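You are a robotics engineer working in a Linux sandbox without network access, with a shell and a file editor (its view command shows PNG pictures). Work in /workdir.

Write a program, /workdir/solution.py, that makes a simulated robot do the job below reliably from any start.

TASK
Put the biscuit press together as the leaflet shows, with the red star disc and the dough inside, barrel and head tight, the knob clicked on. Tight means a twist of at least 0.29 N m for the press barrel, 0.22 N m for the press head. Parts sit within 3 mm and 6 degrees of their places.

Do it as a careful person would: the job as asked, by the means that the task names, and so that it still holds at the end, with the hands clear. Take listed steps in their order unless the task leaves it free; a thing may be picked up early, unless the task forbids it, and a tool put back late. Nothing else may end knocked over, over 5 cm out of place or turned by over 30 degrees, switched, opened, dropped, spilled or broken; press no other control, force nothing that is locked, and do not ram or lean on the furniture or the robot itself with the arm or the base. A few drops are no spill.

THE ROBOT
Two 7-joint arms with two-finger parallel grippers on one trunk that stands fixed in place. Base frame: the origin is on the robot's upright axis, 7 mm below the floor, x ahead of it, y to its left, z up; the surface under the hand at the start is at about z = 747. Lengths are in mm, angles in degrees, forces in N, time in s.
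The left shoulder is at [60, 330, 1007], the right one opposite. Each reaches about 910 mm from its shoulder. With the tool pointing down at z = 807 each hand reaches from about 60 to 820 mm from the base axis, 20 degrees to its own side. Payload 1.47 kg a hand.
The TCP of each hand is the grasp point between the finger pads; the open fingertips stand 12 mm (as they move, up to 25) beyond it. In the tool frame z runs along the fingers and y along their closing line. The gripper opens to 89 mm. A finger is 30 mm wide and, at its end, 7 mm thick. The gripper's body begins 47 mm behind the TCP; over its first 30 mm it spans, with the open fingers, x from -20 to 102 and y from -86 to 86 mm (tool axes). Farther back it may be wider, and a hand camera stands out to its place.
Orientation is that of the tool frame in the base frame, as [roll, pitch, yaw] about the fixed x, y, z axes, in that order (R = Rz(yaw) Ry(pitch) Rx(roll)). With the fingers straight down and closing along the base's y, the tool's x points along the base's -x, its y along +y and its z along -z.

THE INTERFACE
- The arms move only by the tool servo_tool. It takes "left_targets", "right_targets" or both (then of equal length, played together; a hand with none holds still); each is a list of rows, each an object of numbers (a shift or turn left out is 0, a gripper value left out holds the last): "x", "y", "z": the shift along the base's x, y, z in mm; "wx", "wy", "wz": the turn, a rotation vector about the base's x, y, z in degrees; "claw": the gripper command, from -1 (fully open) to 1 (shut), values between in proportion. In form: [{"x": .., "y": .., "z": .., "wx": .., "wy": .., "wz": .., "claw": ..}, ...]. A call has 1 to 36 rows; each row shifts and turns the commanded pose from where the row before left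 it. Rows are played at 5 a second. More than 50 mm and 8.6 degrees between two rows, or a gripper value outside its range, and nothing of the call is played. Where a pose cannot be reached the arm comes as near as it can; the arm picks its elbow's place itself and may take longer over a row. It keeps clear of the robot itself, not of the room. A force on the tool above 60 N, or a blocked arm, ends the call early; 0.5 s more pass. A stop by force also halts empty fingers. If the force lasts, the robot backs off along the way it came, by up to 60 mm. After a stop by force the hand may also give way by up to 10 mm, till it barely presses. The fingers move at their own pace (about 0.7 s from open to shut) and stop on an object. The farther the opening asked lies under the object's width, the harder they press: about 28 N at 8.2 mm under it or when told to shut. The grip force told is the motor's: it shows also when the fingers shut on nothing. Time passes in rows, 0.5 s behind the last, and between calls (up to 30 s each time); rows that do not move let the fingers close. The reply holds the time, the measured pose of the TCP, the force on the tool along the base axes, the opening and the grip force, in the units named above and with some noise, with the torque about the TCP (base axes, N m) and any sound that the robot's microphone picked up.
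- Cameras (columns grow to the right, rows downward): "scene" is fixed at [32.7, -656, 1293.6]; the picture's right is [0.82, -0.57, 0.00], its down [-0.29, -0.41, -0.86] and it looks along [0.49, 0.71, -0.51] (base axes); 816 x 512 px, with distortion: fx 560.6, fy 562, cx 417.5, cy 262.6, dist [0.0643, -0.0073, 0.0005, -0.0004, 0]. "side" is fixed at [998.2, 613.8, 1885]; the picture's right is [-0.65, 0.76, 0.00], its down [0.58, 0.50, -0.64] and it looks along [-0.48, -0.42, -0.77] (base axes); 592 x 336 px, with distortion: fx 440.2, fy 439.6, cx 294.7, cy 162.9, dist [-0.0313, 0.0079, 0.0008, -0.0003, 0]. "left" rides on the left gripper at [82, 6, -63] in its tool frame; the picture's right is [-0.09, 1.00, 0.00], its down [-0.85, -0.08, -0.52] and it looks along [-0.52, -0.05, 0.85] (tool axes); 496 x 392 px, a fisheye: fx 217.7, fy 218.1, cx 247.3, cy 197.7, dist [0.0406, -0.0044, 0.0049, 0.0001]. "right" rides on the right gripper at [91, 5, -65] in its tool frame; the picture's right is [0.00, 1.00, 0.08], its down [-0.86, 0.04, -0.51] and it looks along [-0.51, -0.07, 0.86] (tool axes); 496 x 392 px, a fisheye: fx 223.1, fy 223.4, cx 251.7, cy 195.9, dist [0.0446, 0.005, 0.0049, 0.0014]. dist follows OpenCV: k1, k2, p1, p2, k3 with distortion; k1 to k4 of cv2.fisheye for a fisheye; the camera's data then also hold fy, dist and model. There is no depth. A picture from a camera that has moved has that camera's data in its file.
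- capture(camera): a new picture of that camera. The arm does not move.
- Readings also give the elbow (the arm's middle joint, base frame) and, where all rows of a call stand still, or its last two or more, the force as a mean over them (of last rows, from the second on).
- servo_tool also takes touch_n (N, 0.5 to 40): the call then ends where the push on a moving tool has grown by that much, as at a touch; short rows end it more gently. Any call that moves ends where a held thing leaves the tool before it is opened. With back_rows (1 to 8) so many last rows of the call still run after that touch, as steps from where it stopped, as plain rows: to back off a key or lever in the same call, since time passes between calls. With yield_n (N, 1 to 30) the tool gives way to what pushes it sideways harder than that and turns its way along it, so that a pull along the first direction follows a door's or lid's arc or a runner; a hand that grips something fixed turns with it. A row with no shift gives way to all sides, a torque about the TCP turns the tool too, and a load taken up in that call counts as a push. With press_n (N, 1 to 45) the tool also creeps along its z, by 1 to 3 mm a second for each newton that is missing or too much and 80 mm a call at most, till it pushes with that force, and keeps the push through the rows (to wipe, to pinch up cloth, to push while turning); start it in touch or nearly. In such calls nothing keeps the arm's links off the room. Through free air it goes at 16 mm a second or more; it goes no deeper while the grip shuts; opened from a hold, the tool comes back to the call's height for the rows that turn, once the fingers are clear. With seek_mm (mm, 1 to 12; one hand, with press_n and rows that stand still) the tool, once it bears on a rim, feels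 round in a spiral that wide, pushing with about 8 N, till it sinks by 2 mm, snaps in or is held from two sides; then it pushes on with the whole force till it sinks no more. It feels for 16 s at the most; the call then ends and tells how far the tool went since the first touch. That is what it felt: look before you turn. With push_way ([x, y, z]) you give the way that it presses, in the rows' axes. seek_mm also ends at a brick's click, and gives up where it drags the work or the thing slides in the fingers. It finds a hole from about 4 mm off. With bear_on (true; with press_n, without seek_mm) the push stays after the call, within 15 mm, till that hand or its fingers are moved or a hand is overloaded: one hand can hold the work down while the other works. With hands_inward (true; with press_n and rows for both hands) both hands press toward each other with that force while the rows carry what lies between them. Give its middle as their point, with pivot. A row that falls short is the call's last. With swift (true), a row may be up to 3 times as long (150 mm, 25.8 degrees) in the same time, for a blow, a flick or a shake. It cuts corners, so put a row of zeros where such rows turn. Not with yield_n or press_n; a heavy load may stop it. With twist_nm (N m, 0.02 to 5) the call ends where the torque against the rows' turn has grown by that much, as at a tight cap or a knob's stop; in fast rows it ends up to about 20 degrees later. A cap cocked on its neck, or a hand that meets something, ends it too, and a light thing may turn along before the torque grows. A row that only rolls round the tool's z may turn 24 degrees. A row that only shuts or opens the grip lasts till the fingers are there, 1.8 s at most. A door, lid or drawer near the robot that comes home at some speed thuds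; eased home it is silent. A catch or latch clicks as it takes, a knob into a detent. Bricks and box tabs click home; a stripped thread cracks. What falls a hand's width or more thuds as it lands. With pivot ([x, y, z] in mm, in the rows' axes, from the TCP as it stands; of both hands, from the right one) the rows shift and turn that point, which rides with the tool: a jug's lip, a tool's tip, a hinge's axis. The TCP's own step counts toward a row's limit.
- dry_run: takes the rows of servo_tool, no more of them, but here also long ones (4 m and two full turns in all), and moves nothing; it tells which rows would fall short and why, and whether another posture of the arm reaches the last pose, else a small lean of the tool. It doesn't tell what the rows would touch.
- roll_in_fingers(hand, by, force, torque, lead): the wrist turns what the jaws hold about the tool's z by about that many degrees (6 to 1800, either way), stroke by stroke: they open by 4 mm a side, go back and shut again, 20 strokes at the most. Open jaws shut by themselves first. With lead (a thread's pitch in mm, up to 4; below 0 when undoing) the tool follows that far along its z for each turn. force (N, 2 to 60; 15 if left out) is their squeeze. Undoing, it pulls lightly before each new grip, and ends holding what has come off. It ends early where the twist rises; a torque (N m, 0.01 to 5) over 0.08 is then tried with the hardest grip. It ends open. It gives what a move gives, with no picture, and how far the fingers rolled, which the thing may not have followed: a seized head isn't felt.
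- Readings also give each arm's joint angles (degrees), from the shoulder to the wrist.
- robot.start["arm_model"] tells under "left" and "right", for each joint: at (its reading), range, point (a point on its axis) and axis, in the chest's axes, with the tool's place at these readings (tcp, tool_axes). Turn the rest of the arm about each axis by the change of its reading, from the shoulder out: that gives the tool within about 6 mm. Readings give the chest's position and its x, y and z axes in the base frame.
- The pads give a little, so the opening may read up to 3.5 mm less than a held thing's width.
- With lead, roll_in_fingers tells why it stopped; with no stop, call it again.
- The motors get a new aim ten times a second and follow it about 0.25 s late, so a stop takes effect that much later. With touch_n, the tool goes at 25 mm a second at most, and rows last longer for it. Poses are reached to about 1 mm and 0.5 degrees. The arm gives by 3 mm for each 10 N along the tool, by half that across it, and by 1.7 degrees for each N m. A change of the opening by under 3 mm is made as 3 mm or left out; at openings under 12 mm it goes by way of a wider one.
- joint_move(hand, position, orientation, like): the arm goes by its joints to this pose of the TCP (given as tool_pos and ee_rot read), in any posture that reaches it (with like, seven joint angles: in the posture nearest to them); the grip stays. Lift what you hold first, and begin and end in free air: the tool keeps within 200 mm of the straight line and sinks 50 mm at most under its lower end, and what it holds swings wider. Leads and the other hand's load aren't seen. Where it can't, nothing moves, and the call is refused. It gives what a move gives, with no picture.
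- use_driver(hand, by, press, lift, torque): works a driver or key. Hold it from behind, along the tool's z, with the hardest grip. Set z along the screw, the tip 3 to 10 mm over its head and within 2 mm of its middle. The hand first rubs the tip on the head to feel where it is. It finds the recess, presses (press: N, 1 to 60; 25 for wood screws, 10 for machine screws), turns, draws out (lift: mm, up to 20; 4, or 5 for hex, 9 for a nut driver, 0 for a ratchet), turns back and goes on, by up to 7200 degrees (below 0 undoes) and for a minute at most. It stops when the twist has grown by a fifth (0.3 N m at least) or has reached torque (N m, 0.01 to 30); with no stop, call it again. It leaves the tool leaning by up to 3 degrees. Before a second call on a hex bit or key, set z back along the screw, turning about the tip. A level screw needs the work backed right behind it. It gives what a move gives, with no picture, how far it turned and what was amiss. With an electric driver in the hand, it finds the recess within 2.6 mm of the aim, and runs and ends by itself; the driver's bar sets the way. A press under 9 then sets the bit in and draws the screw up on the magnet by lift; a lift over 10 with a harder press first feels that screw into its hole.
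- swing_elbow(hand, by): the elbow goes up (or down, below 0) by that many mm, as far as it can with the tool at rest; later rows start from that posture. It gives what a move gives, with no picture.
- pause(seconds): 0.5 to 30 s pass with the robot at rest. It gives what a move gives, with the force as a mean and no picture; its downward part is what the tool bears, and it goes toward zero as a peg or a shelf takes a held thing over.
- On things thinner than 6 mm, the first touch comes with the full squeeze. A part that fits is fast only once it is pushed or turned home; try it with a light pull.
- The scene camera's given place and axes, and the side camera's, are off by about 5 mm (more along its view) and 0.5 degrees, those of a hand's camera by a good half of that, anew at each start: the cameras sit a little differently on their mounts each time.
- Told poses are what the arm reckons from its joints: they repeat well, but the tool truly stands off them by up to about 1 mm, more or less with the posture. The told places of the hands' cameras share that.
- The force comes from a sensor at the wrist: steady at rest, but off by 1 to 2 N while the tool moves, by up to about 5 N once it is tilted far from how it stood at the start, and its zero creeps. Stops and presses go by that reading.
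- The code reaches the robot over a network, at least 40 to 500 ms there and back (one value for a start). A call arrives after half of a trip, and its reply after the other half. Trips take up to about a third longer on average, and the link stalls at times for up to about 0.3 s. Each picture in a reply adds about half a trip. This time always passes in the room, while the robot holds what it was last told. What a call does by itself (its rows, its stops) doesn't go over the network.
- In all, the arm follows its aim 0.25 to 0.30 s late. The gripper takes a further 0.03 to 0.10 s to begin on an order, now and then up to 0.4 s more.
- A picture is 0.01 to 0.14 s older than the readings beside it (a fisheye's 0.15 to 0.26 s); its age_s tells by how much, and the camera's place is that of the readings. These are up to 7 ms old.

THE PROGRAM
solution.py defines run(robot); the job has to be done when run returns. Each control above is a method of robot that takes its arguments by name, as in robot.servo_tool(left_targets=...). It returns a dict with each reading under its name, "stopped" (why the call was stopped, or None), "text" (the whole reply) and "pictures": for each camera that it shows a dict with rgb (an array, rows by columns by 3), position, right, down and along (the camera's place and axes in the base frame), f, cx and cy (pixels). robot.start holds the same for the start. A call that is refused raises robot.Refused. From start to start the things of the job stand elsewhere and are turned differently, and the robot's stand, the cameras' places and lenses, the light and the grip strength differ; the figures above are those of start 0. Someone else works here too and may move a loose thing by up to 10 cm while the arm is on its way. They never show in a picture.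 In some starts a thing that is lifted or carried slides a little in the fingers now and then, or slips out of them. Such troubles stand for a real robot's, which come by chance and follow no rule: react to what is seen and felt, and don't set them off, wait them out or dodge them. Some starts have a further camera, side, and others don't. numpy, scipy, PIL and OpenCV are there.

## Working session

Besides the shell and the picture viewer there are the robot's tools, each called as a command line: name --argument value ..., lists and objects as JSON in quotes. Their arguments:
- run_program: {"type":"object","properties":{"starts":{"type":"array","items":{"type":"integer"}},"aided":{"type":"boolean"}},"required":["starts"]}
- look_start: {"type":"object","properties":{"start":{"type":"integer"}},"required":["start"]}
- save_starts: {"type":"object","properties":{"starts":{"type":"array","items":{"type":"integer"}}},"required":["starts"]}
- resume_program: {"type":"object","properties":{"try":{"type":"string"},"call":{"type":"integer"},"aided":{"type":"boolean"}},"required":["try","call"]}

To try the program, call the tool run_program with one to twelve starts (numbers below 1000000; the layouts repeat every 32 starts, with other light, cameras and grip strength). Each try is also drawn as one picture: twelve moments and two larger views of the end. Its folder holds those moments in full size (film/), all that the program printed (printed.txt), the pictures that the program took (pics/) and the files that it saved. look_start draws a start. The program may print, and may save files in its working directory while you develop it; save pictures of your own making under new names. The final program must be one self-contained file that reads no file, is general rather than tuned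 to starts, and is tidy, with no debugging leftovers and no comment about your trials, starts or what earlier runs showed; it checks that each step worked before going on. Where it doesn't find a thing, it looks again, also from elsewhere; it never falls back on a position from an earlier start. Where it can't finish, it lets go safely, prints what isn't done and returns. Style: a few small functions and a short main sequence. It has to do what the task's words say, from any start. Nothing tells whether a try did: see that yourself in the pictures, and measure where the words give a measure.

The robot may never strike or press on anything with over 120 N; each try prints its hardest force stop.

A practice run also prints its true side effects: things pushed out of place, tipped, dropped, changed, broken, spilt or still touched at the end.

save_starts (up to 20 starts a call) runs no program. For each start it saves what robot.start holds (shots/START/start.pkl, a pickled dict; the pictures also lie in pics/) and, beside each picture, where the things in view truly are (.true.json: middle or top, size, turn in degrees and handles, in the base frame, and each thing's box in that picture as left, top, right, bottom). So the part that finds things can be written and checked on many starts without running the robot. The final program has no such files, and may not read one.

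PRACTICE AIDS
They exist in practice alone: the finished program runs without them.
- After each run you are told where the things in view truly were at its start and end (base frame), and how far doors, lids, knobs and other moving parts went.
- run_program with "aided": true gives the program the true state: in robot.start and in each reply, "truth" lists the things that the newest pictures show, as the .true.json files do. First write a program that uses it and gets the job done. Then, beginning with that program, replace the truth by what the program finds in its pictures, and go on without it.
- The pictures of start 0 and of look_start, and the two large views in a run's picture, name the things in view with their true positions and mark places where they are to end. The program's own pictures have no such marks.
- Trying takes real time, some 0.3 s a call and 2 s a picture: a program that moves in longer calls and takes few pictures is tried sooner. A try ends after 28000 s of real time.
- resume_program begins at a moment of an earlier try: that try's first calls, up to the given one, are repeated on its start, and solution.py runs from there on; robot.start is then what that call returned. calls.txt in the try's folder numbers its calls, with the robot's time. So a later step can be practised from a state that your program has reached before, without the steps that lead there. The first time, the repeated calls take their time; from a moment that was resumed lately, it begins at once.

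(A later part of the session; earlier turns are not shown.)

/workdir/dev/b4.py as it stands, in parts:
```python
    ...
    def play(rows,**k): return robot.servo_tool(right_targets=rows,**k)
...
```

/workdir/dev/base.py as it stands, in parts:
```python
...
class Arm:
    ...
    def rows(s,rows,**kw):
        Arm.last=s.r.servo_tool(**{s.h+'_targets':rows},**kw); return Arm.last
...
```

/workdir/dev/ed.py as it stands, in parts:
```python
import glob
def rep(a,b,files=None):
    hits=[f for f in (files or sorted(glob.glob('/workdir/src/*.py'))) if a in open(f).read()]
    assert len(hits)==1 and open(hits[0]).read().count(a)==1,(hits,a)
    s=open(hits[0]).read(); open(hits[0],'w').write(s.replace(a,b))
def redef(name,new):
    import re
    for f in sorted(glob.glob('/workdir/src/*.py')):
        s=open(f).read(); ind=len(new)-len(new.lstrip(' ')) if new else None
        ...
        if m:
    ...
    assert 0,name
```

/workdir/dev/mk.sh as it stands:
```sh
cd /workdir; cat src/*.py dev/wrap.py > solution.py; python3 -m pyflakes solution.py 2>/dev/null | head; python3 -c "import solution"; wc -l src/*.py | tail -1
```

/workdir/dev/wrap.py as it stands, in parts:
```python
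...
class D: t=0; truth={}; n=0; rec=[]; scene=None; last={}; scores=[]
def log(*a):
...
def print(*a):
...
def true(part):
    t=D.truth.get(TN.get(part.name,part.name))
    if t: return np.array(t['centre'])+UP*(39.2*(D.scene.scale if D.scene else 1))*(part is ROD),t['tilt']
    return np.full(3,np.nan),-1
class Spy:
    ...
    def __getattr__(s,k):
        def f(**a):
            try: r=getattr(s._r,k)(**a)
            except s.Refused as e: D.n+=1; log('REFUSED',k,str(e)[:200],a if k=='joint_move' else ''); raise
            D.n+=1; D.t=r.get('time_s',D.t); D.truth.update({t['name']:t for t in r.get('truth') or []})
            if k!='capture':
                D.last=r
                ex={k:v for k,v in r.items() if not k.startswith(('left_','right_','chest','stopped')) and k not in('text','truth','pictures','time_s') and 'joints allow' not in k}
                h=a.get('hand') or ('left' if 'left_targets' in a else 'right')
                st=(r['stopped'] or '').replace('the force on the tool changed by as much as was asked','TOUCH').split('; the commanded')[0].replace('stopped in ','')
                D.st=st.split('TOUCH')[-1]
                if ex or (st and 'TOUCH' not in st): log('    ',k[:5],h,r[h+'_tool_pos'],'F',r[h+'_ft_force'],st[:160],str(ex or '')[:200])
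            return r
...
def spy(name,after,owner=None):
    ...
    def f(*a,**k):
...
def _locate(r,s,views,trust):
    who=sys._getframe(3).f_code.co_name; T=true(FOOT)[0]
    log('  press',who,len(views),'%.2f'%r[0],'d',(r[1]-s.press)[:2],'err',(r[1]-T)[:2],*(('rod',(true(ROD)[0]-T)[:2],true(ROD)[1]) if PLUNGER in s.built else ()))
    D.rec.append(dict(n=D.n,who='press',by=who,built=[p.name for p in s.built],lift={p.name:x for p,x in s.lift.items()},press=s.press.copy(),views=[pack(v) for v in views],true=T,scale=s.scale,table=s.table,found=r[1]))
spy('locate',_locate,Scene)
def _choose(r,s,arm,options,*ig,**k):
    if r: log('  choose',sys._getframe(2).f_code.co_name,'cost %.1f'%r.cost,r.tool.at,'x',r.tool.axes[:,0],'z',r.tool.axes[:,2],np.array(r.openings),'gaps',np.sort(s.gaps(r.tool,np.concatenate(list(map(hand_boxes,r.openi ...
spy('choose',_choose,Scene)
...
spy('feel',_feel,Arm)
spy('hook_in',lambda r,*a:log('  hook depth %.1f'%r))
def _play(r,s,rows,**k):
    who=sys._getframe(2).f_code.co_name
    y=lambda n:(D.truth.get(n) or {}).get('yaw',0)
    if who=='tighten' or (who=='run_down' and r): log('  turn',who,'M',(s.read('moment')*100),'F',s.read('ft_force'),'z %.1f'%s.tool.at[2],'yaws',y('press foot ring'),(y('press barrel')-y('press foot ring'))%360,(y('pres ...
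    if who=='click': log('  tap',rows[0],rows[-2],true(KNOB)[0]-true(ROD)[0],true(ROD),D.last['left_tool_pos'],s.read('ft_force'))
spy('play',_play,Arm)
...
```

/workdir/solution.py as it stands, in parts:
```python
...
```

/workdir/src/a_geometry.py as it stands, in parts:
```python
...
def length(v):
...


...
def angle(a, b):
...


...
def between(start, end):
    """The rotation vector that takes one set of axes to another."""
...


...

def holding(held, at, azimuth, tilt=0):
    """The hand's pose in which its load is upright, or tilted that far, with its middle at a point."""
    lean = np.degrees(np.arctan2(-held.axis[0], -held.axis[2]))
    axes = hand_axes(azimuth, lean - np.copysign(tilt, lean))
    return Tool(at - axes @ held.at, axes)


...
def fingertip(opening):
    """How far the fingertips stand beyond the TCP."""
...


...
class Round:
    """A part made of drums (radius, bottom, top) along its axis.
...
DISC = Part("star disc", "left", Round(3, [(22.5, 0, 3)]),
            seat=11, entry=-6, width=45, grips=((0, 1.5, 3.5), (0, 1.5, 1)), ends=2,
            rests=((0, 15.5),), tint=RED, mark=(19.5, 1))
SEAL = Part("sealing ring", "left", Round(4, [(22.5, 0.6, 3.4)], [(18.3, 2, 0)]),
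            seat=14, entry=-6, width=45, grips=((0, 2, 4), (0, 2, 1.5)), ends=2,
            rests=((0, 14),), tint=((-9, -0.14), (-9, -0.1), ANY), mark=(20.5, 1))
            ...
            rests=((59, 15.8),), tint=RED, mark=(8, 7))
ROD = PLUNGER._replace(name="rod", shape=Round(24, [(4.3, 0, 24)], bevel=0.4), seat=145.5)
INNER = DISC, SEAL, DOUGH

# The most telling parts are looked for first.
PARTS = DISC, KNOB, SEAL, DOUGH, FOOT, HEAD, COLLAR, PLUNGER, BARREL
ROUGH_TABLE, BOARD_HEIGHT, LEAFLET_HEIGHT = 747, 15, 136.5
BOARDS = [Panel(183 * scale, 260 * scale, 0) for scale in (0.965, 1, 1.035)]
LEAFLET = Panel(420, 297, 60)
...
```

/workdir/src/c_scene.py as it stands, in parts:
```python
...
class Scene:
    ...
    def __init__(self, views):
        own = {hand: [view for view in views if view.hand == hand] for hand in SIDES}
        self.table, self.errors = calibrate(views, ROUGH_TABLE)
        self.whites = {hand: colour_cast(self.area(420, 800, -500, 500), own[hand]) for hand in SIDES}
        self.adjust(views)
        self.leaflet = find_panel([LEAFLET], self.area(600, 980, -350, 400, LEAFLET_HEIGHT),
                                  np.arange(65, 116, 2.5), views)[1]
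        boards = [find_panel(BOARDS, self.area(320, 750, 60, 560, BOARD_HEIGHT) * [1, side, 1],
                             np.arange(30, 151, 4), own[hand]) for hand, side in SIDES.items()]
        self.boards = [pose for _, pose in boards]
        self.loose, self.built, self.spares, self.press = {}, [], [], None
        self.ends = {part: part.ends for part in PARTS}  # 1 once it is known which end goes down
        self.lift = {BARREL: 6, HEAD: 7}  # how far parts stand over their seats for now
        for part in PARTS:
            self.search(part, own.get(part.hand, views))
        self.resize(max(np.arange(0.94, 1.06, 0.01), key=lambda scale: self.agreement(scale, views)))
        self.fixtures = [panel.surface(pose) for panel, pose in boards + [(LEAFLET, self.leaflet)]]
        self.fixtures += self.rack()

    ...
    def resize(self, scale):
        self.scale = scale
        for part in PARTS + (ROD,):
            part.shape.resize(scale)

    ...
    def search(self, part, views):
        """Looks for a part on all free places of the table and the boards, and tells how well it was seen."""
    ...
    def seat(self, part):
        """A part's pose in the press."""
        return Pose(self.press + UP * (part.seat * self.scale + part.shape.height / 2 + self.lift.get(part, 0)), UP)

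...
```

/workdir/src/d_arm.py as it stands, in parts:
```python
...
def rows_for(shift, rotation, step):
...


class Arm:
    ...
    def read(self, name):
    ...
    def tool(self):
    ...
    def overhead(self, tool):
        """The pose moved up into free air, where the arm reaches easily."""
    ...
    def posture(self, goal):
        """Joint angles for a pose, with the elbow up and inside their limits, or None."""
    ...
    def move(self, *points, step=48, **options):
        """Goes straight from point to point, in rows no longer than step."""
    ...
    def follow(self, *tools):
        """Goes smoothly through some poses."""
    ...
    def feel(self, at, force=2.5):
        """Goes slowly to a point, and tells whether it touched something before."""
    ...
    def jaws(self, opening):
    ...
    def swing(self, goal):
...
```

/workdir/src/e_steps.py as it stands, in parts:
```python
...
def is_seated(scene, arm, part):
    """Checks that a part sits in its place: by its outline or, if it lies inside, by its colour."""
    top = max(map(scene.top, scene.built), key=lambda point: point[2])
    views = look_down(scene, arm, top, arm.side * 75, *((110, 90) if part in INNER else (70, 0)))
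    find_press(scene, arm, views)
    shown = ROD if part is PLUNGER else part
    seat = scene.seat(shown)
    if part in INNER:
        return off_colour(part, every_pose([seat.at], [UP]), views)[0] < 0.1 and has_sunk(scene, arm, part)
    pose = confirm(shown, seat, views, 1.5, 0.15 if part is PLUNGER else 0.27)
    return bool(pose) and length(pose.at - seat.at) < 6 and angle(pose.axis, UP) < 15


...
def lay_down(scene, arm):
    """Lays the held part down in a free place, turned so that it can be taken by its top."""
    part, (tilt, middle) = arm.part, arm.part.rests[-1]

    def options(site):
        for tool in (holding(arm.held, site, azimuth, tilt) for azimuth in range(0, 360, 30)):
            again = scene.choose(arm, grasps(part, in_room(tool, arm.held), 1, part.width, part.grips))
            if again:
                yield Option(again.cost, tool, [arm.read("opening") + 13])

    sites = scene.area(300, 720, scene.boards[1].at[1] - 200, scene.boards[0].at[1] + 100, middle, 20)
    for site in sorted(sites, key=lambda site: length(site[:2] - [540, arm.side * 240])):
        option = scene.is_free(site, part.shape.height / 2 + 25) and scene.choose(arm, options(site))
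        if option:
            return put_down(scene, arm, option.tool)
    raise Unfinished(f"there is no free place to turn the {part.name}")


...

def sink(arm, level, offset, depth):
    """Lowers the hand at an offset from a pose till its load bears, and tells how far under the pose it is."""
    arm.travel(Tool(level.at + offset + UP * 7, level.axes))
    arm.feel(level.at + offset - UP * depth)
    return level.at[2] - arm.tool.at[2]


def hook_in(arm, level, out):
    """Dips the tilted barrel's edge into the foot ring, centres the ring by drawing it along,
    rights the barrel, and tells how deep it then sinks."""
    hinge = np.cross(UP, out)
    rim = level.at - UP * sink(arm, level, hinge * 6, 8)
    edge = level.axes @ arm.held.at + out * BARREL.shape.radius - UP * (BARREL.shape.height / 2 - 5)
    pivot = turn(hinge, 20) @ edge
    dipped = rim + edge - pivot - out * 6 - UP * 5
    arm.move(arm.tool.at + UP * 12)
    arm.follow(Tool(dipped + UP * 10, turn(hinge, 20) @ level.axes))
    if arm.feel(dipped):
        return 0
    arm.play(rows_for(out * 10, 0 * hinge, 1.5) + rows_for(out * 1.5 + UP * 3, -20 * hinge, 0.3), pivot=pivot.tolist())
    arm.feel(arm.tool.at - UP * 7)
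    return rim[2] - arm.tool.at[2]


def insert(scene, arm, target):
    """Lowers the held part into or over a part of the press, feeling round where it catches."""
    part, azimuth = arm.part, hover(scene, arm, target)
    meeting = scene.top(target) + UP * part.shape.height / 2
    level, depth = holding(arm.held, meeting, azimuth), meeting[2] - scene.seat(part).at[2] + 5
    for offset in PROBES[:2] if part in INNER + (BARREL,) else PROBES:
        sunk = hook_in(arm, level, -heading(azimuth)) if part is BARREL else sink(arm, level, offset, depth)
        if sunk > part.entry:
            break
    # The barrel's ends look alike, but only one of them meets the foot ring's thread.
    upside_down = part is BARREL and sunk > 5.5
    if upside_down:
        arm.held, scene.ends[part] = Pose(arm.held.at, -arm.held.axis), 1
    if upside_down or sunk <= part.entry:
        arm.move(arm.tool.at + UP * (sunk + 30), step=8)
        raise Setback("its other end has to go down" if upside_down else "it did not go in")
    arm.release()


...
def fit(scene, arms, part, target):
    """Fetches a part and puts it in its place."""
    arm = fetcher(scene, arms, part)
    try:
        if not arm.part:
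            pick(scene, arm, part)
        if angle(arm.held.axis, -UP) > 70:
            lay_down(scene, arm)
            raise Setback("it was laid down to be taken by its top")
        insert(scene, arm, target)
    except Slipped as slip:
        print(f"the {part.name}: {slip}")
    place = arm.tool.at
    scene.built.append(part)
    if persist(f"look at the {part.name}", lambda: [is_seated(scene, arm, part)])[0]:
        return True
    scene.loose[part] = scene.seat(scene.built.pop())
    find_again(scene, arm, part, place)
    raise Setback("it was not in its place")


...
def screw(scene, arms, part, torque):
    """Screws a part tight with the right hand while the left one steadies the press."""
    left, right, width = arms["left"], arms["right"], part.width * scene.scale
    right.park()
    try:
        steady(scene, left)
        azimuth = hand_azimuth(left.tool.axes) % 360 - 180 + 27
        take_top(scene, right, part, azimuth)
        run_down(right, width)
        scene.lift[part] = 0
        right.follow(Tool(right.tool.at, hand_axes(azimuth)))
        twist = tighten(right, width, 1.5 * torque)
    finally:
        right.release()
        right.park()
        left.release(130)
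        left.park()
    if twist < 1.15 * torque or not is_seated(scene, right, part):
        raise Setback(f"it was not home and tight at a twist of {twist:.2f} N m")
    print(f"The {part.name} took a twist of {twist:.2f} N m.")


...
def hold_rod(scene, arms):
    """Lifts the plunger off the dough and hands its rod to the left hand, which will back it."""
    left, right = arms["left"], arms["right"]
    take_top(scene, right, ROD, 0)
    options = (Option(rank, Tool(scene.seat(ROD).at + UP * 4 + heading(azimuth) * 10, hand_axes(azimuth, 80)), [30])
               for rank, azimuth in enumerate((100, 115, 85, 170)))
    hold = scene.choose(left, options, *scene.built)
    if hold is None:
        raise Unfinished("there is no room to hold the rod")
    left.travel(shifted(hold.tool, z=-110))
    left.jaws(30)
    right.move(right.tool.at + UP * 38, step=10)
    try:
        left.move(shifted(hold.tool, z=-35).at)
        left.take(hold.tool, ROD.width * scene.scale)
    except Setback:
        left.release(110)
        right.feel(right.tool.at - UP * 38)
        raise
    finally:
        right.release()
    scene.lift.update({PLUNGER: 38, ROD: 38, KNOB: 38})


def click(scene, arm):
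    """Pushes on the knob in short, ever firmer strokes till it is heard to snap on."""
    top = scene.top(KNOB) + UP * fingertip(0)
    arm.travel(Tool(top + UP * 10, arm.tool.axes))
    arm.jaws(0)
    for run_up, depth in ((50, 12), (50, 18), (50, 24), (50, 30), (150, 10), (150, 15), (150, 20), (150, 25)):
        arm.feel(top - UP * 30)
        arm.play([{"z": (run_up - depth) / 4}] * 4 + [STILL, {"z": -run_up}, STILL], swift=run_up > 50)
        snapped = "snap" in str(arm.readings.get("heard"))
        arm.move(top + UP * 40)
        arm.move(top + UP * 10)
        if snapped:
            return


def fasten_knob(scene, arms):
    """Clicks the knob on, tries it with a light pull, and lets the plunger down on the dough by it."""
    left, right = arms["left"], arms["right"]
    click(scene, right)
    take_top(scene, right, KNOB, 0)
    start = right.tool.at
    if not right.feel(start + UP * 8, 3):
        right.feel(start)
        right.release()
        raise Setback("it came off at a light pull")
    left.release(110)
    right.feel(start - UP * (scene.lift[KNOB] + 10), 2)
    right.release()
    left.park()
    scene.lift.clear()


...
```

```bash
cd /workdir/dev && grep -h "PRINT" ../runs/0{37,43}_*/log.txt | cut -c16- | sort | uniq -c | sort -rn | grep -v twist; cat > p6.py <<'EOF'
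from ed import *
rep('''ROD = PLUNGER._replace(name="rod", shape=Round(24, [(4.3, 0, 24)], bevel=0.4), seat=145.5)
INNER = DISC, SEAL, DOUGH
''','''INNER = DISC, SEAL, DOUGH

# The upper ends of the plunger and the barrel, by which they are told in the press.
ROD = PLUNGER._replace(shape=Round(24, [(4.3, 0, 24)], bevel=0.4), seat=145.5)
TUBE = BARREL._replace(shape=Round(70, [(22.5, 0, 70)], [(22.5, 62.5, 90)]), seat=49.5)
''')
rep('seat=11, entry=-6','seat=11, entry=-12'); rep('seat=14, entry=-6','seat=14, entry=-12')
rep('self.lift = {BARREL: 6, HEAD: 7}','self.lift = {BARREL.name: 6, HEAD.name: 7}')
rep('for part in PARTS + (ROD,):','for part in PARTS + (ROD, TUBE):')
rep('''        return Pose(self.press + UP * (part.seat * self.scale + part.shape.height / 2 + self.lift.get(part, 0)), UP)''',
'''        bottom = part.seat * self.scale + self.lift.get(part.name, 0)
        return Pose(self.press + UP * (bottom + part.shape.height / 2), UP)''')
rep('shown = ROD if part is PLUNGER else part\n    seat','shown = {PLUNGER: ROD, BARREL: TUBE}.get(part, part)\n    seat')
rep('scene.lift[part] = 0','scene.lift[part.name] = 0')
rep('scene.lift.update({PLUNGER: 38, ROD: 38, KNOB: 38})','scene.lift[PLUNGER.name] = scene.lift[KNOB.name] = 38')
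rep('scene.lift[KNOB] + 10','scene.lift[KNOB.name] + 10')
redef('click','''def click(scene, arm):
    """Pushes on the knob, ever more firmly, till it is heard to snap on."""
    top = scene.top(KNOB) + UP * fingertip(0)
    arm.travel(Tool(top + UP * 10, arm.tool.axes))
    arm.jaws(0)
    arm.feel(top - UP * 30)
    for depth in range(10, 50, 6):
        arm.play([{"z": -depth / 2}] * 2 + [STILL] * 2 + [{"z": depth + 4}, STILL])
        snapped = "snap" in str(arm.readings.get("heard"))
        arm.feel(top - UP * 30)
        if snapped:
            break
    scene.lift[PLUNGER.name] = scene.lift[KNOB.name] = scene.lift[KNOB.name] + arm.tool.at[2] - top[2]
    arm.move(top + UP * 10)
''')
redef('sink','''def sink(arm, level, offset, depth):
    """Lowers the hand at an offset from a pose till its load bears, and tells how far under the pose it is."""
    over = np.clip(arm.tool.at[2] - level.at[2] + 6, 6, 25)
    arm.travel(Tool(level.at + offset + UP * over, level.axes))
    arm.feel(level.at + offset - UP * depth)
    return level.at[2] - arm.tool.at[2]
''')
rep('''    rim = level.at - UP * sink(arm, level, hinge * 6, 8)
''','''    rim = level.at - UP * sink(arm, level, hinge * 6, 12)
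    if length(rim - level.at) > 10:
        return 0
''')
rep('''        arm.move(arm.tool.at + UP * (sunk + 30), step=8)
''','''        arm.move(arm.tool.at + UP * (sunk + 30), step=8)
        lay_down(scene, arm)
''')
rep('''    """Lays the held part down in a free place, turned so that it can be taken by its top."""
    part, (tilt, middle) = arm.part, arm.part.rests[-1]
''','''    """Puts the held part down in a free place where it can be taken afresh by its top."""
    part = arm.part
    tilt, middle = (0, part.shape.height / 2) if can_stand(arm.held) and part is not BARREL else part.rests[-1]
    middle = max(middle, fingertip(arm.width) - arm.held.at[2]) if tilt == 0 else middle
''')
rep('if angle(arm.held.axis, -UP) > 70:','if not can_stand(arm.held):')
rep('''def holding(held''','''def can_stand(held):
    return angle(held.axis, -UP) < 70


def holding(held''')
rep('there is no free place to turn the','there is no free place for the')
redef('travel','''    def is_folded_back(self, goal):
        """Whether the wrist is bent the other way than a pose needs it."""
        joints = self.posture(goal) if self.read("joint angles")[5] < 0 else None
        return joints is not None and joints[5] > 30

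    def travel(self, goal):
        """Goes to a pose from above: directly if it is a short shift, else by way of free air."""
        start = self.tool
        if length((goal.at - start.at)[:2]) > 130 or abs(goal.axes - start.axes).max() > 0.3 or self.is_folded_back(goal):
            self.move(self.overhead(start).at)
            self.swing(self.overhead(goal))
        if length(between(self.tool.axes, goal.axes)) > 0.4:
            self.follow(Tool(self.tool.at, goal.axes))
        drop = self.tool.at[2] - goal.at[2]
        if length(goal.at - self.tool.at) > 1:
            self.move(self.tool.at - UP * drop if drop < 0 else goal.at + UP * min(drop, 90), goal.at)
''')
rep("+UP*(39.2*(D.scene.scale if D.scene else 1))*(part is ROD)","+UP*(D.scene.scale if D.scene else 1)*(39.2*(part is ROD)+15.75*(part is TUBE))",['wrap.py'])
rep("lift={p.name:x for p,x in s.lift.items()}","lift=dict(s.lift)",['wrap.py'])
rep("if not k.startswith(('left_','right_','chest','stopped'))","if not k.startswith(('left_','right_','chest','stop'))",['wrap.py'])
rep("spy('hook_in'","spy('is_folded_back',lambda r,s,g:r and log('  FOLDED',s.read('joint angles')),Arm)\nspy('hook_in'",['wrap.py'])
rep("log('  tap',rows[0],rows[-2],","log('  tap',rows[0],",['wrap.py'])
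EOF
python3 p6.py; sh mk.sh
```

```text
     14 put the star disc in: it did not go in
      8  The press is put together.
      6 screw the barrel tight: the fingers did not get round it
      4 set the barrel on: it was laid down to be taken by its top
      3 set the barrel on: its other end has to go down
      3 screw the barrel tight: the press was not where it had been
      2 set the head on: it did not go in
      2 put the star disc in: the hand met something on its way
      2 Stopped, as 8 attempts failed. Not done: put the star disc in, put the sealing ring in, set the barrel on, screw the barrel tight, put the dough in, put the plunger in, set the head on, screw the head tight, put the collar on, hold the rod, set the knob on, click the knob on, check the press.
      1 the collar: it slipped from the fingers
      1 the barrel: it slipped from the fingers
      1 stand the foot ring up: it was not in its place
      1 set the head on: it was not where it had been
      1 set the barrel on: it was not in its place
      1 put the plunger in: it was laid down to be taken by its top
      1 put the collar on: it was not in its place
      1 The press is put together.
      1  set the knob on: it was not where it had been
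      1  screw the barrel tight: the fingers did not get round it
      1  Stopped, as 8 attempts failed. Not done: screw the barrel tight, put the dough in, put the plunger in, set the head on, screw the head tight, put the collar on, hold the rod, set the knob on, click the knob on, check the press.
 1388 total
```

run_program --starts '[39,52,42,6]' --aided true

```text
start 39: the program ran to its end; ended at 1217 s after 677 calls; force stops 0; side effects: none; picture: runs/047_start39/film.png
truly, at the start (base frame, mm): press foot ring middle [566.0, -28.0, 757.0], turned -1.0 degrees; star disc middle [405.0, 264.0, 775.0], turned -112.0 degrees; sealing ring middle [484.0, 212.0, 774.0], turned 97.0 degrees; dough log middle [527.0, 124.0, 770.0], turned 60.0 degrees; plunger middle [293.0, -232.0, 794.0], turned -93.0 degrees; stop collar middle [482.0, -250.0, 767.0], turned 78.0 degrees; press barrel middle [603.0, 377.0, 775.0], turned 31.0 degrees; press head middle [317.0, -432.0, 753.0], turned -119.0 degrees; plunger knob middle [538.0, -274.0, 773.0], turned -111.0 degrees; plunger stand middle [449.0, -291.0, 756.0], turned -83.0 degrees; diamond disc middle [396.0, 210.0, 775.0], turned -94.0 degrees; flower disc middle [404.0, 323.0, 775.0], turned -94.0 degrees; biscuit press leaflet middle [762.0, -166.0, 877.0], turned -88.0 degrees; disc stand middle [488.0, 261.0, 759.0], turned -94.0 degrees
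truly, at the end (base frame, mm): press foot ring middle [435.0, 2.0, 757.0], turned -3.0 degrees; star disc middle [436.0, 1.0, 757.0], turned -119.0 degrees; sealing ring middle [435.0, 2.0, 760.0], turned 78.0 degrees; dough log middle [435.0, 0.0, 784.0], turned 60.0 degrees; plunger middle [435.0, 2.0, 859.0], turned -94.0 degrees; stop collar middle [435.0, 2.0, 873.0], turned 59.0 degrees; press barrel middle [435.0, 2.0, 811.0], turned 165.0 degrees; press head middle [435.0, 2.0, 858.0], turned -5.0 degrees; plunger knob middle [435.0, 2.0, 912.0], turned -111.0 degrees; flower disc middle [404.0, 323.0, 775.0], turned -94.0 degrees; plunger stand middle [449.0, -291.0, 756.0], turned -83.0 degrees; diamond disc middle [396.0, 210.0, 775.0], turned -94.0 degrees; disc stand middle [488.0, 261.0, 759.0], turned -94.0 degrees
The barrel took a twist of 0.65 N m.
The head took a twist of 0.44 N m.
The press is put together.

start 52: the program ran to its end; ended at 1232 s after 810 calls; force stops 0; side effects: none; picture: runs/047_start52/film.png
truly, at the start (base frame, mm): press foot ring middle [531.0, 170.0, 756.0], turned 99.0 degrees; star disc middle [430.0, 431.0, 774.0], turned 78.0 degrees; sealing ring middle [520.0, 417.0, 772.0], turned -72.0 degrees; dough log middle [392.0, 297.0, 768.0], turned -59.0 degrees; plunger middle [505.0, -108.0, 808.0], turned 96.0 degrees; stop collar middle [664.0, -130.0, 750.0], turned 40.0 degrees; press barrel middle [509.0, 315.0, 764.0], turned -164.0 degrees; press head middle [346.0, -163.0, 766.0], turned -139.0 degrees; plunger knob middle [598.0, -283.0, 758.0], turned 118.0 degrees; plunger stand middle [474.0, -167.0, 755.0], turned -87.0 degrees; diamond disc middle [445.0, 377.0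, 774.0], turned -72.0 degrees; flower disc middle [409.0, 485.0, 774.0], turned -72.0 degrees; disc stand middle [509.0, 458.0, 757.0], turned -72.0 degrees
truly, at the end (base frame, mm): press foot ring middle [433.0, -4.0, 756.0], turned 99.0 degrees; star disc middle [432.0, -4.0, 755.0], turned 63.0 degrees; sealing ring middle [433.0, -4.0, 758.0], turned -90.0 degrees; dough log middle [433.0, -4.0, 783.0], turned -60.0 degrees; plunger middle [432.0, -4.0, 859.0], turned 92.0 degrees; stop collar middle [432.0, -5.0, 874.0], turned 24.0 degrees; press barrel middle [433.0, -4.0, 810.0], turned 125.0 degrees; press head middle [433.0, -4.0, 857.0], turned -143.0 degrees; plunger knob middle [432.0, -4.0, 913.0], turned -82.0 degrees; diamond disc middle [445.0, 377.0, 774.0], turned -72.0 degrees; flower disc middle [409.0, 485.0, 774.0], turned -72.0 degrees; disc stand middle [509.0, 458.0, 757.0], turned -72.0 degrees; plunger stand middle [474.0, -167.0, 755.0], turned -87.0 degrees
The barrel took a twist of 0.47 N m.
set the head on: it was not where it had been
The head took a twist of 0.46 N m.
the collar: it slipped from the fingers
put the collar on: it was not in its place
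set the knob on: it did not go in
The press is put together.

start 42: the program ran to its end; ended at 1490 s after 808 calls; force stops 0; side effects: none; picture: runs/047_start42/film.png
truly, at the start (base frame, mm): press foot ring middle [637.0, 92.0, 751.0], turned 151.0 degrees; star disc middle [512.0, 343.0, 768.0], turned 61.0 degrees; sealing ring middle [571.0, 270.0, 767.0], turned -111.0 degrees; dough log middle [471.0, 170.0, 764.0], turned -91.0 degrees; plunger middle [770.0, -184.0, 788.0], turned -122.0 degrees; stop collar middle [542.0, -413.0, 745.0], turned 167.0 degrees; press barrel middle [650.0, 226.0, 776.0], turned 90.0 degrees; press head middle [477.0, -249.0, 746.0], turned -171.0 degrees; plunger knob middle [771.0, -334.0, 767.0], turned 74.0 degrees; diamond disc middle [489.0, 289.0, 768.0], turned -108.0 degrees; flower disc middle [526.0, 401.0, 768.0], turned -108.0 degrees; disc stand middle [591.0, 318.0, 752.0], turned -108.0 degrees; plunger stand middle [684.0, -274.0, 750.0], turned -113.0 degrees
truly, at the end (base frame, mm): press foot ring middle [575.0, -10.0, 751.0], turned 144.0 degrees; star disc middle [575.0, -11.0, 751.0], turned 91.0 degrees; sealing ring middle [575.0, -11.0, 754.0], turned -134.0 degrees; dough log middle [574.0, -11.0, 778.0], turned -71.0 degrees; plunger middle [575.0, -10.0, 855.0], turned -109.0 degrees; stop collar middle [575.0, -10.0, 870.0], turned 162.0 degrees; press barrel middle [575.0, -10.0, 806.0], turned 159.0 degrees; press head middle [575.0, -10.0, 853.0], turned -60.0 degrees; plunger knob middle [575.0, -10.0, 909.0], turned 72.0 degrees; diamond disc middle [489.0, 289.0, 768.0], turned -108.0 degrees; flower disc middle [526.0, 401.0, 768.0], turned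 -108.0 degrees; disc stand middle [591.0, 318.0, 752.0], turned -108.0 degrees
the star disc: it slipped from the fingers
put the star disc in: it was not in its place
put the star disc in: the fingers did not get round it
the star disc: it slipped from the fingers
put the star disc in: it was not in its place
set the barrel on: its other end has to go down
The barrel took a twist of 0.54 N m.
The head took a twist of 0.39 N m.
The press is put together.

start 6: the program ran to its end; ended at 1131 s after 702 calls; force stops 0; side effects: none; picture: runs/047_start6/film.png
truly, at the start (base frame, mm): press foot ring middle [486.0, 99.0, 745.0], turned -173.0 degrees; star disc middle [392.0, 395.0, 762.0], turned 87.0 degrees; sealing ring middle [484.0, 346.0, 761.0], turned 74.0 degrees; dough log middle [397.0, 253.0, 757.0], turned 68.0 degrees; plunger middle [385.0, -336.0, 781.0], turned -152.0 degrees; stop collar middle [276.0, -188.0, 739.0], turned -143.0 degrees; press barrel middle [518.0, 440.0, 769.0], turned -133.0 degrees; press head middle [535.0, -229.0, 755.0], turned 147.0 degrees; plunger knob middle [580.0, -113.0, 745.0], turned 9.0 degrees; diamond disc middle [397.0, 340.0, 762.0], turned -90.0 degrees; plunger stand middle [443.0, -210.0, 744.0], turned -103.0 degrees; flower disc middle [396.0, 451.0, 762.0], turned -90.0 degrees; disc stand middle [486.0, 396.0, 746.0], turned -90.0 degrees; biscuit press leaflet middle [735.0, 176.0, 864.0], turned -95.0 degrees
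truly, at the end (base frame, mm): press foot ring middle [439.0, -17.0, 745.0], turned -172.0 degrees; star disc middle [438.0, -16.0, 744.0], turned 78.0 degrees; sealing ring middle [438.0, -16.0, 748.0], turned 77.0 degrees; dough log middle [439.0, -16.0, 771.0], turned 63.0 degrees; plunger middle [439.0, -17.0, 847.0], turned -154.0 degrees; stop collar middle [440.0, -16.0, 861.0], turned 168.0 degrees; press barrel middle [439.0, -17.0, 798.0], turned 27.0 degrees; press head middle [439.0, -17.0, 845.0], turned 110.0 degrees; plunger knob middle [439.0, -17.0, 900.0], turned 23.0 degrees; diamond disc middle [397.0, 340.0, 762.0], turned -90.0 degrees; flower disc middle [396.0, 451.0, 762.0], turned -90.0 degrees; disc stand middle [486.0, 396.0, 746.0], turned -90.0 degrees; plunger stand middle [443.0, -210.0, 744.0], turned -103.0 degrees
The barrel took a twist of 0.60 N m.
screw the head tight: the press was not where it had been
The head took a twist of 0.41 N m.
The press is put together.
```

```bash
cd /workdir; cp -r src dev/src_047; for r in runs/047_*; do echo $r; grep -E " tap |FOLDED|snap|REFUSED|out of reach" $r/log.txt | cut -c1-170 | head -14; done; grep -B22 "knob on: it did not" runs/047_start52/log.txt | cut -c1-150
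```

```text
runs/047_start39
 634 1143   tap {'z': -5.0} [ 0.  0. 16.] (array([435.,   2., 934.]), 0) [433.2, 11.3, 900.0] [ 0.5  0.4 -0.7]
 636 1147   tap {'z': -8.0} [ 0.  0. 16.] (array([435.,   2., 934.]), 0) [433.3, 11.4, 900.0] [ 0.5  0.4 -0.5]
 638 1150   tap {'z': -11.0} [ 0.  0. 16.] (array([435.,   2., 934.]), 0) [433.3, 11.4, 900.0] [ 0.5  0.5 -0.7]
 640 1154   tap {'z': -14.0} [ 0.  0. 16.] (array([435.,   2., 934.]), 0) [433.5, 11.2, 899.8] [ 0.6  0.2 -0.4]
 642 1158      servo right [435.2, 1.6, 992.2] F [0.5, 0.1, -0.7]  {'heard': 'snap'}
 642 1158   tap {'z': -17.0} [ 0.  0. 15.] (array([435.,   2., 934.]), 0) [433.7, 11.4, 899.8] [ 0.5  0.1 -0.7]
runs/047_start42
 316 599      servo left [598.2, 40.3, 936.8] F [0.3, 1.1, 0.4]  {'left hand out of reach, approached as far as the arm can': 'row 4 (row 4: the arm is stretched; short b
 482 900      servo left [602.2, -99.4, 964.9] F [0.2, 0.7, 0.2]  {'left hand out of reach, approached as far as the arm can': 'row 5 (row 5: the arm is stretched; short 
 499 933      servo right [755.6, -206.6, 947.2] F [0.5, 0.2, 0.0]  {'right hand out of reach, approached as far as the arm can': 'row 4 (row 4: the arm is stretched; sho
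 503 939      servo right [764.3, -225.7, 946.4] F [0.2, -0.5, -0.5]  {'right hand out of reach, approached as far as the arm can': 'row 1 (row 1: the arm is stretched; s
 734 1358      servo right [743.5, -334.2, 986.8] F [1.6, 0.1, 0.0]  {'right hand out of reach, approached as far as the arm can': 'row 5 (row 5: the arm is stretched; sh
 764 1412   tap {'z': -5.0} [-1.   0.  17.6] (array([575. ,  -9. , 929.4]), 1) [573.2, 0.4, 896.2] [ 1.1 -0.1 -0.2]
 766 1415   tap {'z': -8.0} [-1.   0.  17.6] (array([575. ,  -9. , 929.4]), 1) [573.1, 0.4, 896.2] [ 1.4 -0.1 -0.4]
 768 1419   tap {'z': -11.0} [-1.   0.  17.6] (array([575. ,  -9. , 929.4]), 1) [573.1, 0.4, 896.2] [ 1.1 -0.1 -0.2]
 770 1423   tap {'z': -14.0} [-1.   1.  17.6] (array([575. ,  -9. , 929.4]), 1) [573.2, 0.5, 896.2] [ 1.3 -0.4 -0.3]
 772 1426      servo right [574.3, -9.0, 988.9] F [1.3, -0.1, -0.5]  {'heard': 'snap'}
 772 1426   tap {'z': -17.0} [ 0.   1.  15.6] (array([575. ,  -9. , 929.4]), 1) [573.2, 0.5, 896.2] [ 1.3 -0.1 -0.5]
runs/047_start52
 769 1171   tap {'z': -5.0} [ 0.  -1.  16.6] (array([432. ,  -5. , 936.4]), 1) [430.8, 5.0, 901.2] [ 0.8  0.3 -0.1]
 771 1174   tap {'z': -8.0} [ 0.   0.  16.6] (array([432. ,  -5. , 935.4]), 0) [430.8, 5.2, 900.7] [ 0.9  0.5 -0.1]
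 773 1178   tap {'z': -11.0} [ 0.   0.  16.6] (array([432. ,  -5. , 935.4]), 0) [430.8, 5.3, 900.6] [0.9 0.4 0. ]
 775 1181      servo right [430.7, -3.9, 993.7] F [0.9, 0.4, 0.0]  {'heard': 'snap'}
 775 1181   tap {'z': -14.0} [ 0.   0.  15.6] (array([432. ,  -5. , 935.4]), 0) [430.8, 5.3, 900.6] [0.9 0.4 0. ]
runs/047_start6
 658 1064   tap {'z': -5.0} [ 0.  0. 16.] (array([439., -16., 922.]), 0) [437.7, -7.3, 887.5] [-0.4  0.   0.3]
 660 1067   tap {'z': -8.0} [ 0.  0. 16.] (array([439., -16., 922.]), 0) [437.6, -7.4, 887.4] [-0.4 -0.1  0.1]
 662 1070   tap {'z': -11.0} [ 0.  0. 16.] (array([439., -16., 922.]), 0) [437.6, -7.3, 887.4] [-0.4  0.1  0.2]
 664 1074   tap {'z': -14.0} [ 0.  0. 17.] (array([439., -16., 921.]), 0) [437.5, -7.3, 887.4] [-0.3  0.   0.2]
 666 1077      servo right [438.7, -16.5, 979.6] F [-0.2, 0.0, 0.3]  {'heard': 'snap'}
 666 1077   tap {'z': -17.0} [ 0.  1. 15.] (array([439., -16., 921.]), 1) [437.7, -7.2, 887.4] [-0.2  0.   0.3]
 708 1078   feel True  short [ 0.2 -0.3 20.9] held err [ 0.8 -4.6  3.3] 4
 710 1081   feel True  short [-0.5 -0.2 20.8] held err [ 0.5 -4.2  3.2] 4
 712 1084   feel True  short [-0.3  0.3 20.7] held err [ 0.6 -4.   3.1] 3
 714 1087   feel True  short [ 0.7  0.  20.4] held err [ 0.4 -3.9  2.8] 3
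 716 1090   feel True  short [-0.1 -0.3 20.3] held err [ 0.8 -4.2  2.7] 3
 718 1092   feel True  short [ 0.  -0.2 20.2] held err [ 0.6 -4.4  2.6] 3
 720 1095   feel True  short [ 0.4  0.5 20.5] held err [ 1.  -4.5  2.9] 3
 722 1098   feel True  short [-0.1 -0.3 20.5] held err [ 0.8 -4.6  2.9] 3
 723 1100   choose options cost -0.5 [ 540.  -308.8  778.1] x [ 0.3 -1.   0. ] z [ 0.  0. -1.] [54 38] gaps [12.4 27.1 30. ]
 723 1100   choose options cost -0.5 [ 540.  -308.8  778.1] x [ 0.3 -1.  -0. ] z [ 0.  0. -1.] [54 38] gaps [12.4 27.1 30. ]
 723 1100   choose options cost -0.5 [ 540.  -308.8  778.1] x [ 0.3 -1.  -0. ] z [-0.  0. -1.] [54 38] gaps [12.4 27.1 30. ]
 723 1100   choose options cost -0.5 [ 540.  -308.8  778.1] x [ 0.3 -1.  -0. ] z [-0.  0. -1.] [54 38] gaps [12.4 27.1 30. ]
 723 1100   choose options cost -0.5 [ 540.  -308.8  778.1] x [ 0.3 -1.  -0. ] z [ 0.  0. -1.] [54 38] gaps [12.4 27.1 30. ]
 723 1100   choose options cost -0.5 [ 540.  -308.8  778.1] x [ 0.3 -1.  -0. ] z [-0.  0. -1.] [54 38] gaps [12.4 27.1 30. ]
 723 1100   choose options cost -0.5 [ 540.  -308.8  778.1] x [ 0.3 -1.  -0. ] z [-0. -0. -1.] [54 38] gaps [12.4 27.1 30. ]
 723 1100   choose options cost -0.5 [ 540.  -308.8  778.1] x [ 0.3 -1.  -0. ] z [-0.  0. -1.] [54 38] gaps [12.4 27.1 30. ]
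 723 1100   choose options cost -0.5 [ 540.  -308.8  778.1] x [ 0.3 -1.   0. ] z [-0. -0. -1.] [54 38] gaps [12.4 27.1 30. ]
 723 1100   choose options cost -0.5 [ 540.  -308.8  778.1] x [ 0.3 -1.   0. ] z [-0. -0. -1.] [54 38] gaps [12.4 27.1 30. ]
 723 1100   choose options cost -0.5 [ 540.  -308.8  778.1] x [ 0.3 -1.   0. ] z [-0. -0. -1.] [54 38] gaps [12.4 27.1 30. ]
 723 1100   choose options cost -0.5 [ 540.  -308.8  778.1] x [ 0.3 -1.   0. ] z [ 0. -0. -1.] [54 38] gaps [12.4 27.1 30. ]
 723 1100   choose lay_down cost -1.0 [ 540.  -309.8  776.8] x [-0.  -1.  -0.2] z [ 0.   0.2 -1. ] [50.3] gaps [ 9.9 30.  30. ]
 727 1113   feel True  short [ 0.4 -0.3 12.7] held err [-0.6 -4.1  3.8] 3
 729 1115 PRINT set the knob on: it did not go in
```

```bash
cd /workdir && cat > dev/b4.py <<'EOF'
import numpy as np,re
def log(*a):
    with open('log.txt','a') as f: print(*a,file=f)
def run(robot):
    S={"z":0}
    def play(rows,**k): return robot.servo_tool(right_targets=rows,**k)
    def tr(r):
        t={x['name']:x for x in r.get('truth') or []}
        return [t[n]['centre'][2] for n in('plunger knob','plunger') if n in t]
    for run_up,depth in [(u,d) for u in (20,25,30,35,40,45) for d in (8,12,16,20)]:
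        r=play([{"z":-3}]*15,touch_n=2.5)
        r=play([{"z":(run_up-depth)/4}]*4+[S,{"z":-run_up},S])
        m=re.search(r'at (\d+) N',r['stopped'] or '')
        if m or r.get('heard'): log(run_up,depth,m and m.group(1),r['right_ft_force'][2],r.get('heard'),tr(r))
        play([{"z":25},S])
        if r.get('heard'): break
    z0=tr(r)[1]
    for depth in range(22,50,3):
        r=play([{"z":-3}]*15,touch_n=2.5)
        r=play([{"z":-depth/2}]*2+[S]); f=r['right_ft_force'][2]
        r=play([{"z":min(depth+4,50)},S]); log('static',depth,f,tr(r),r['left_gripper_force'])
        if z0-tr(r)[1]>6: break
EOF
cp dev/b4.py solution.py
```

```text
(no output)
```

resume_program --try "047_start6" --call 656 --aided true

```text
start 6: the program ran to its end; ended at 1097 s after 27 calls; force stops 0; side effects: press plunger is still touched; press collar is still touched; picture: runs/048_start6/film.png
truly, at the start (base frame, mm): press foot ring middle [486.0, 99.0, 745.0], turned -173.0 degrees; star disc middle [392.0, 395.0, 762.0], turned 87.0 degrees; sealing ring middle [484.0, 346.0, 761.0], turned 74.0 degrees; dough log middle [397.0, 253.0, 757.0], turned 68.0 degrees; plunger middle [385.0, -336.0, 781.0], turned -152.0 degrees; stop collar middle [276.0, -188.0, 739.0], turned -143.0 degrees; press barrel middle [518.0, 440.0, 769.0], turned -133.0 degrees; press head middle [535.0, -229.0, 755.0], turned 147.0 degrees; plunger knob middle [580.0, -113.0, 745.0], turned 9.0 degrees; diamond disc middle [397.0, 340.0, 762.0], turned -90.0 degrees; plunger stand middle [443.0, -210.0, 744.0], turned -103.0 degrees; flower disc middle [396.0, 451.0, 762.0], turned -90.0 degrees; disc stand middle [486.0, 396.0, 746.0], turned -90.0 degrees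; biscuit press leaflet middle [735.0, 176.0, 864.0], turned -95.0 degrees
truly, at the end (base frame, mm): press foot ring middle [439.0, -18.0, 745.0], turned -174.0 degrees; star disc middle [439.0, -17.0, 744.0], turned 76.0 degrees; sealing ring middle [439.0, -17.0, 748.0], turned 75.0 degrees; dough log middle [439.0, -18.0, 771.0], turned 61.0 degrees; plunger middle [439.0, -16.0, 876.0], turned -154.0 degrees; stop collar middle [439.0, -17.0, 861.0], turned 139.0 degrees; press barrel middle [439.0, -18.0, 798.0], turned 26.0 degrees; press head middle [439.0, -18.0, 845.0], turned 109.0 degrees; plunger knob middle [439.0, -13.0, 929.0], turned 22.0 degrees; plunger stand middle [443.0, -210.0, 744.0], turned -103.0 degrees; biscuit press leaflet middle [735.0, 176.0, 864.0], turned -95.0 degrees; diamond disc middle [397.0, 340.0, 762.0], turned -90.0 degrees; disc stand middle [486.0, 396.0, 746.0], turned -90.0 degrees
```

resume_program --try "047_start39" --call 632 --aided true

```text
start 39: the program ran to its end; ended at 1193 s after 33 calls; force stops 3, the hardest at 64 N; side effects: press plunger is still touched; press collar is still touched; picture: runs/049_start39/film.png
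truly, at the start (base frame, mm): press foot ring middle [566.0, -28.0, 757.0], turned -1.0 degrees; star disc middle [405.0, 264.0, 775.0], turned -112.0 degrees; sealing ring middle [484.0, 212.0, 774.0], turned 97.0 degrees; dough log middle [527.0, 124.0, 770.0], turned 60.0 degrees; plunger middle [293.0, -232.0, 794.0], turned -93.0 degrees; stop collar middle [482.0, -250.0, 767.0], turned 78.0 degrees; press barrel middle [603.0, 377.0, 775.0], turned 31.0 degrees; press head middle [317.0, -432.0, 753.0], turned -119.0 degrees; plunger knob middle [538.0, -274.0, 773.0], turned -111.0 degrees; plunger stand middle [449.0, -291.0, 756.0], turned -83.0 degrees; diamond disc middle [396.0, 210.0, 775.0], turned -94.0 degrees; flower disc middle [404.0, 323.0, 775.0], turned -94.0 degrees; biscuit press leaflet middle [762.0, -166.0, 877.0], turned -88.0 degrees; disc stand middle [488.0, 261.0, 759.0], turned -94.0 degrees
truly, at the end (base frame, mm): press foot ring middle [440.0, 5.0, 758.0], turned -2.0 degrees; star disc middle [441.0, 5.0, 758.0], turned -117.0 degrees; sealing ring middle [440.0, 5.0, 761.0], turned 79.0 degrees; dough log middle [441.0, 4.0, 785.0], turned 61.0 degrees; plunger middle [446.0, 11.0, 895.0], turned -94.0 degrees; stop collar middle [445.0, 8.0, 874.0], turned 60.0 degrees; press barrel middle [442.0, 6.0, 812.0], turned 166.0 degrees; press head middle [443.0, 7.0, 858.0], turned -4.0 degrees; plunger knob middle [450.0, 16.0, 948.0], turned -111.0 degrees; diamond disc middle [396.0, 210.0, 775.0], turned -94.0 degrees; disc stand middle [488.0, 261.0, 759.0], turned -94.0 degrees; flower disc middle [404.0, 323.0, 775.0], turned -94.0 degrees; plunger stand middle [449.0, -291.0, 756.0], turned -83.0 degrees; biscuit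 press leaflet middle [762.0, -166.0, 877.0], turned -88.0 degrees
```

```bash
cd /workdir && cat runs/048_start6/log.txt runs/049_start39/log.txt
```

```text
20 12 None 15.5 snap [936.0, 883.0]
static 22 31.4 [937.0, 884.0] 28.0
static 25 35.3 [937.0, 884.0] 28.1
static 28 38.9 [936.0, 883.0] 27.6
static 31 43.7 [936.0, 883.0] 27.4
static 34 44.2 [933.0, 880.0] 28.0
static 37 51.3 [932.0, 879.0] 27.8
static 40 55.4 [929.0, 876.0] 27.5
20 8 None 10.5 snap [949.0, 896.0]
static 22 30.7 [949.0, 896.0] 27.9
static 25 34.0 [949.0, 896.0] 27.2
static 28 39.1 [949.0, 896.0] 27.9
static 31 43.5 [949.0, 896.0] 27.8
static 34 48.1 [949.0, 896.0] 27.8
static 37 50.9 [949.0, 895.0] 27.8
static 40 55.1 [949.0, 896.0] 28.0
static 43 1.8 [948.0, 895.0] 27.8
static 46 0.4 [948.0, 895.0] 28.1
static 49 3.3 [948.0, 895.0] 27.8
```

```bash
cd /workdir/dev && cat > p7.py <<'EOF'
from ed import *
rep('''    for depth in range(10, 50, 6):
        arm.play([{"z": -depth / 2}] * 2 + [STILL] * 2 + [{"z": depth + 4}, STILL])
''','''    for depth in (10, 12, 15, 18, 24, 30, 34, 38):
        stroke = rows_for(-UP * (10 + depth), 0 * UP, 30)
        arm.play([{"z": 10}, STILL, STILL, *stroke, STILL, STILL, {"z": depth + 4}, STILL])
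''')
rep('Pushes on the knob, ever more firmly, till','Pushes on the knob in short, ever firmer strokes till')
rep("log('  tap',rows[0],","log('  tap',rows[-2],",['wrap.py'])
rep("if r: log('  choose'","if r and sys._getframe(2).f_code.co_name!='options': log('  choose'",['wrap.py'])
EOF
python3 p7.py; sh mk.sh
```

```text
 1389 total
```

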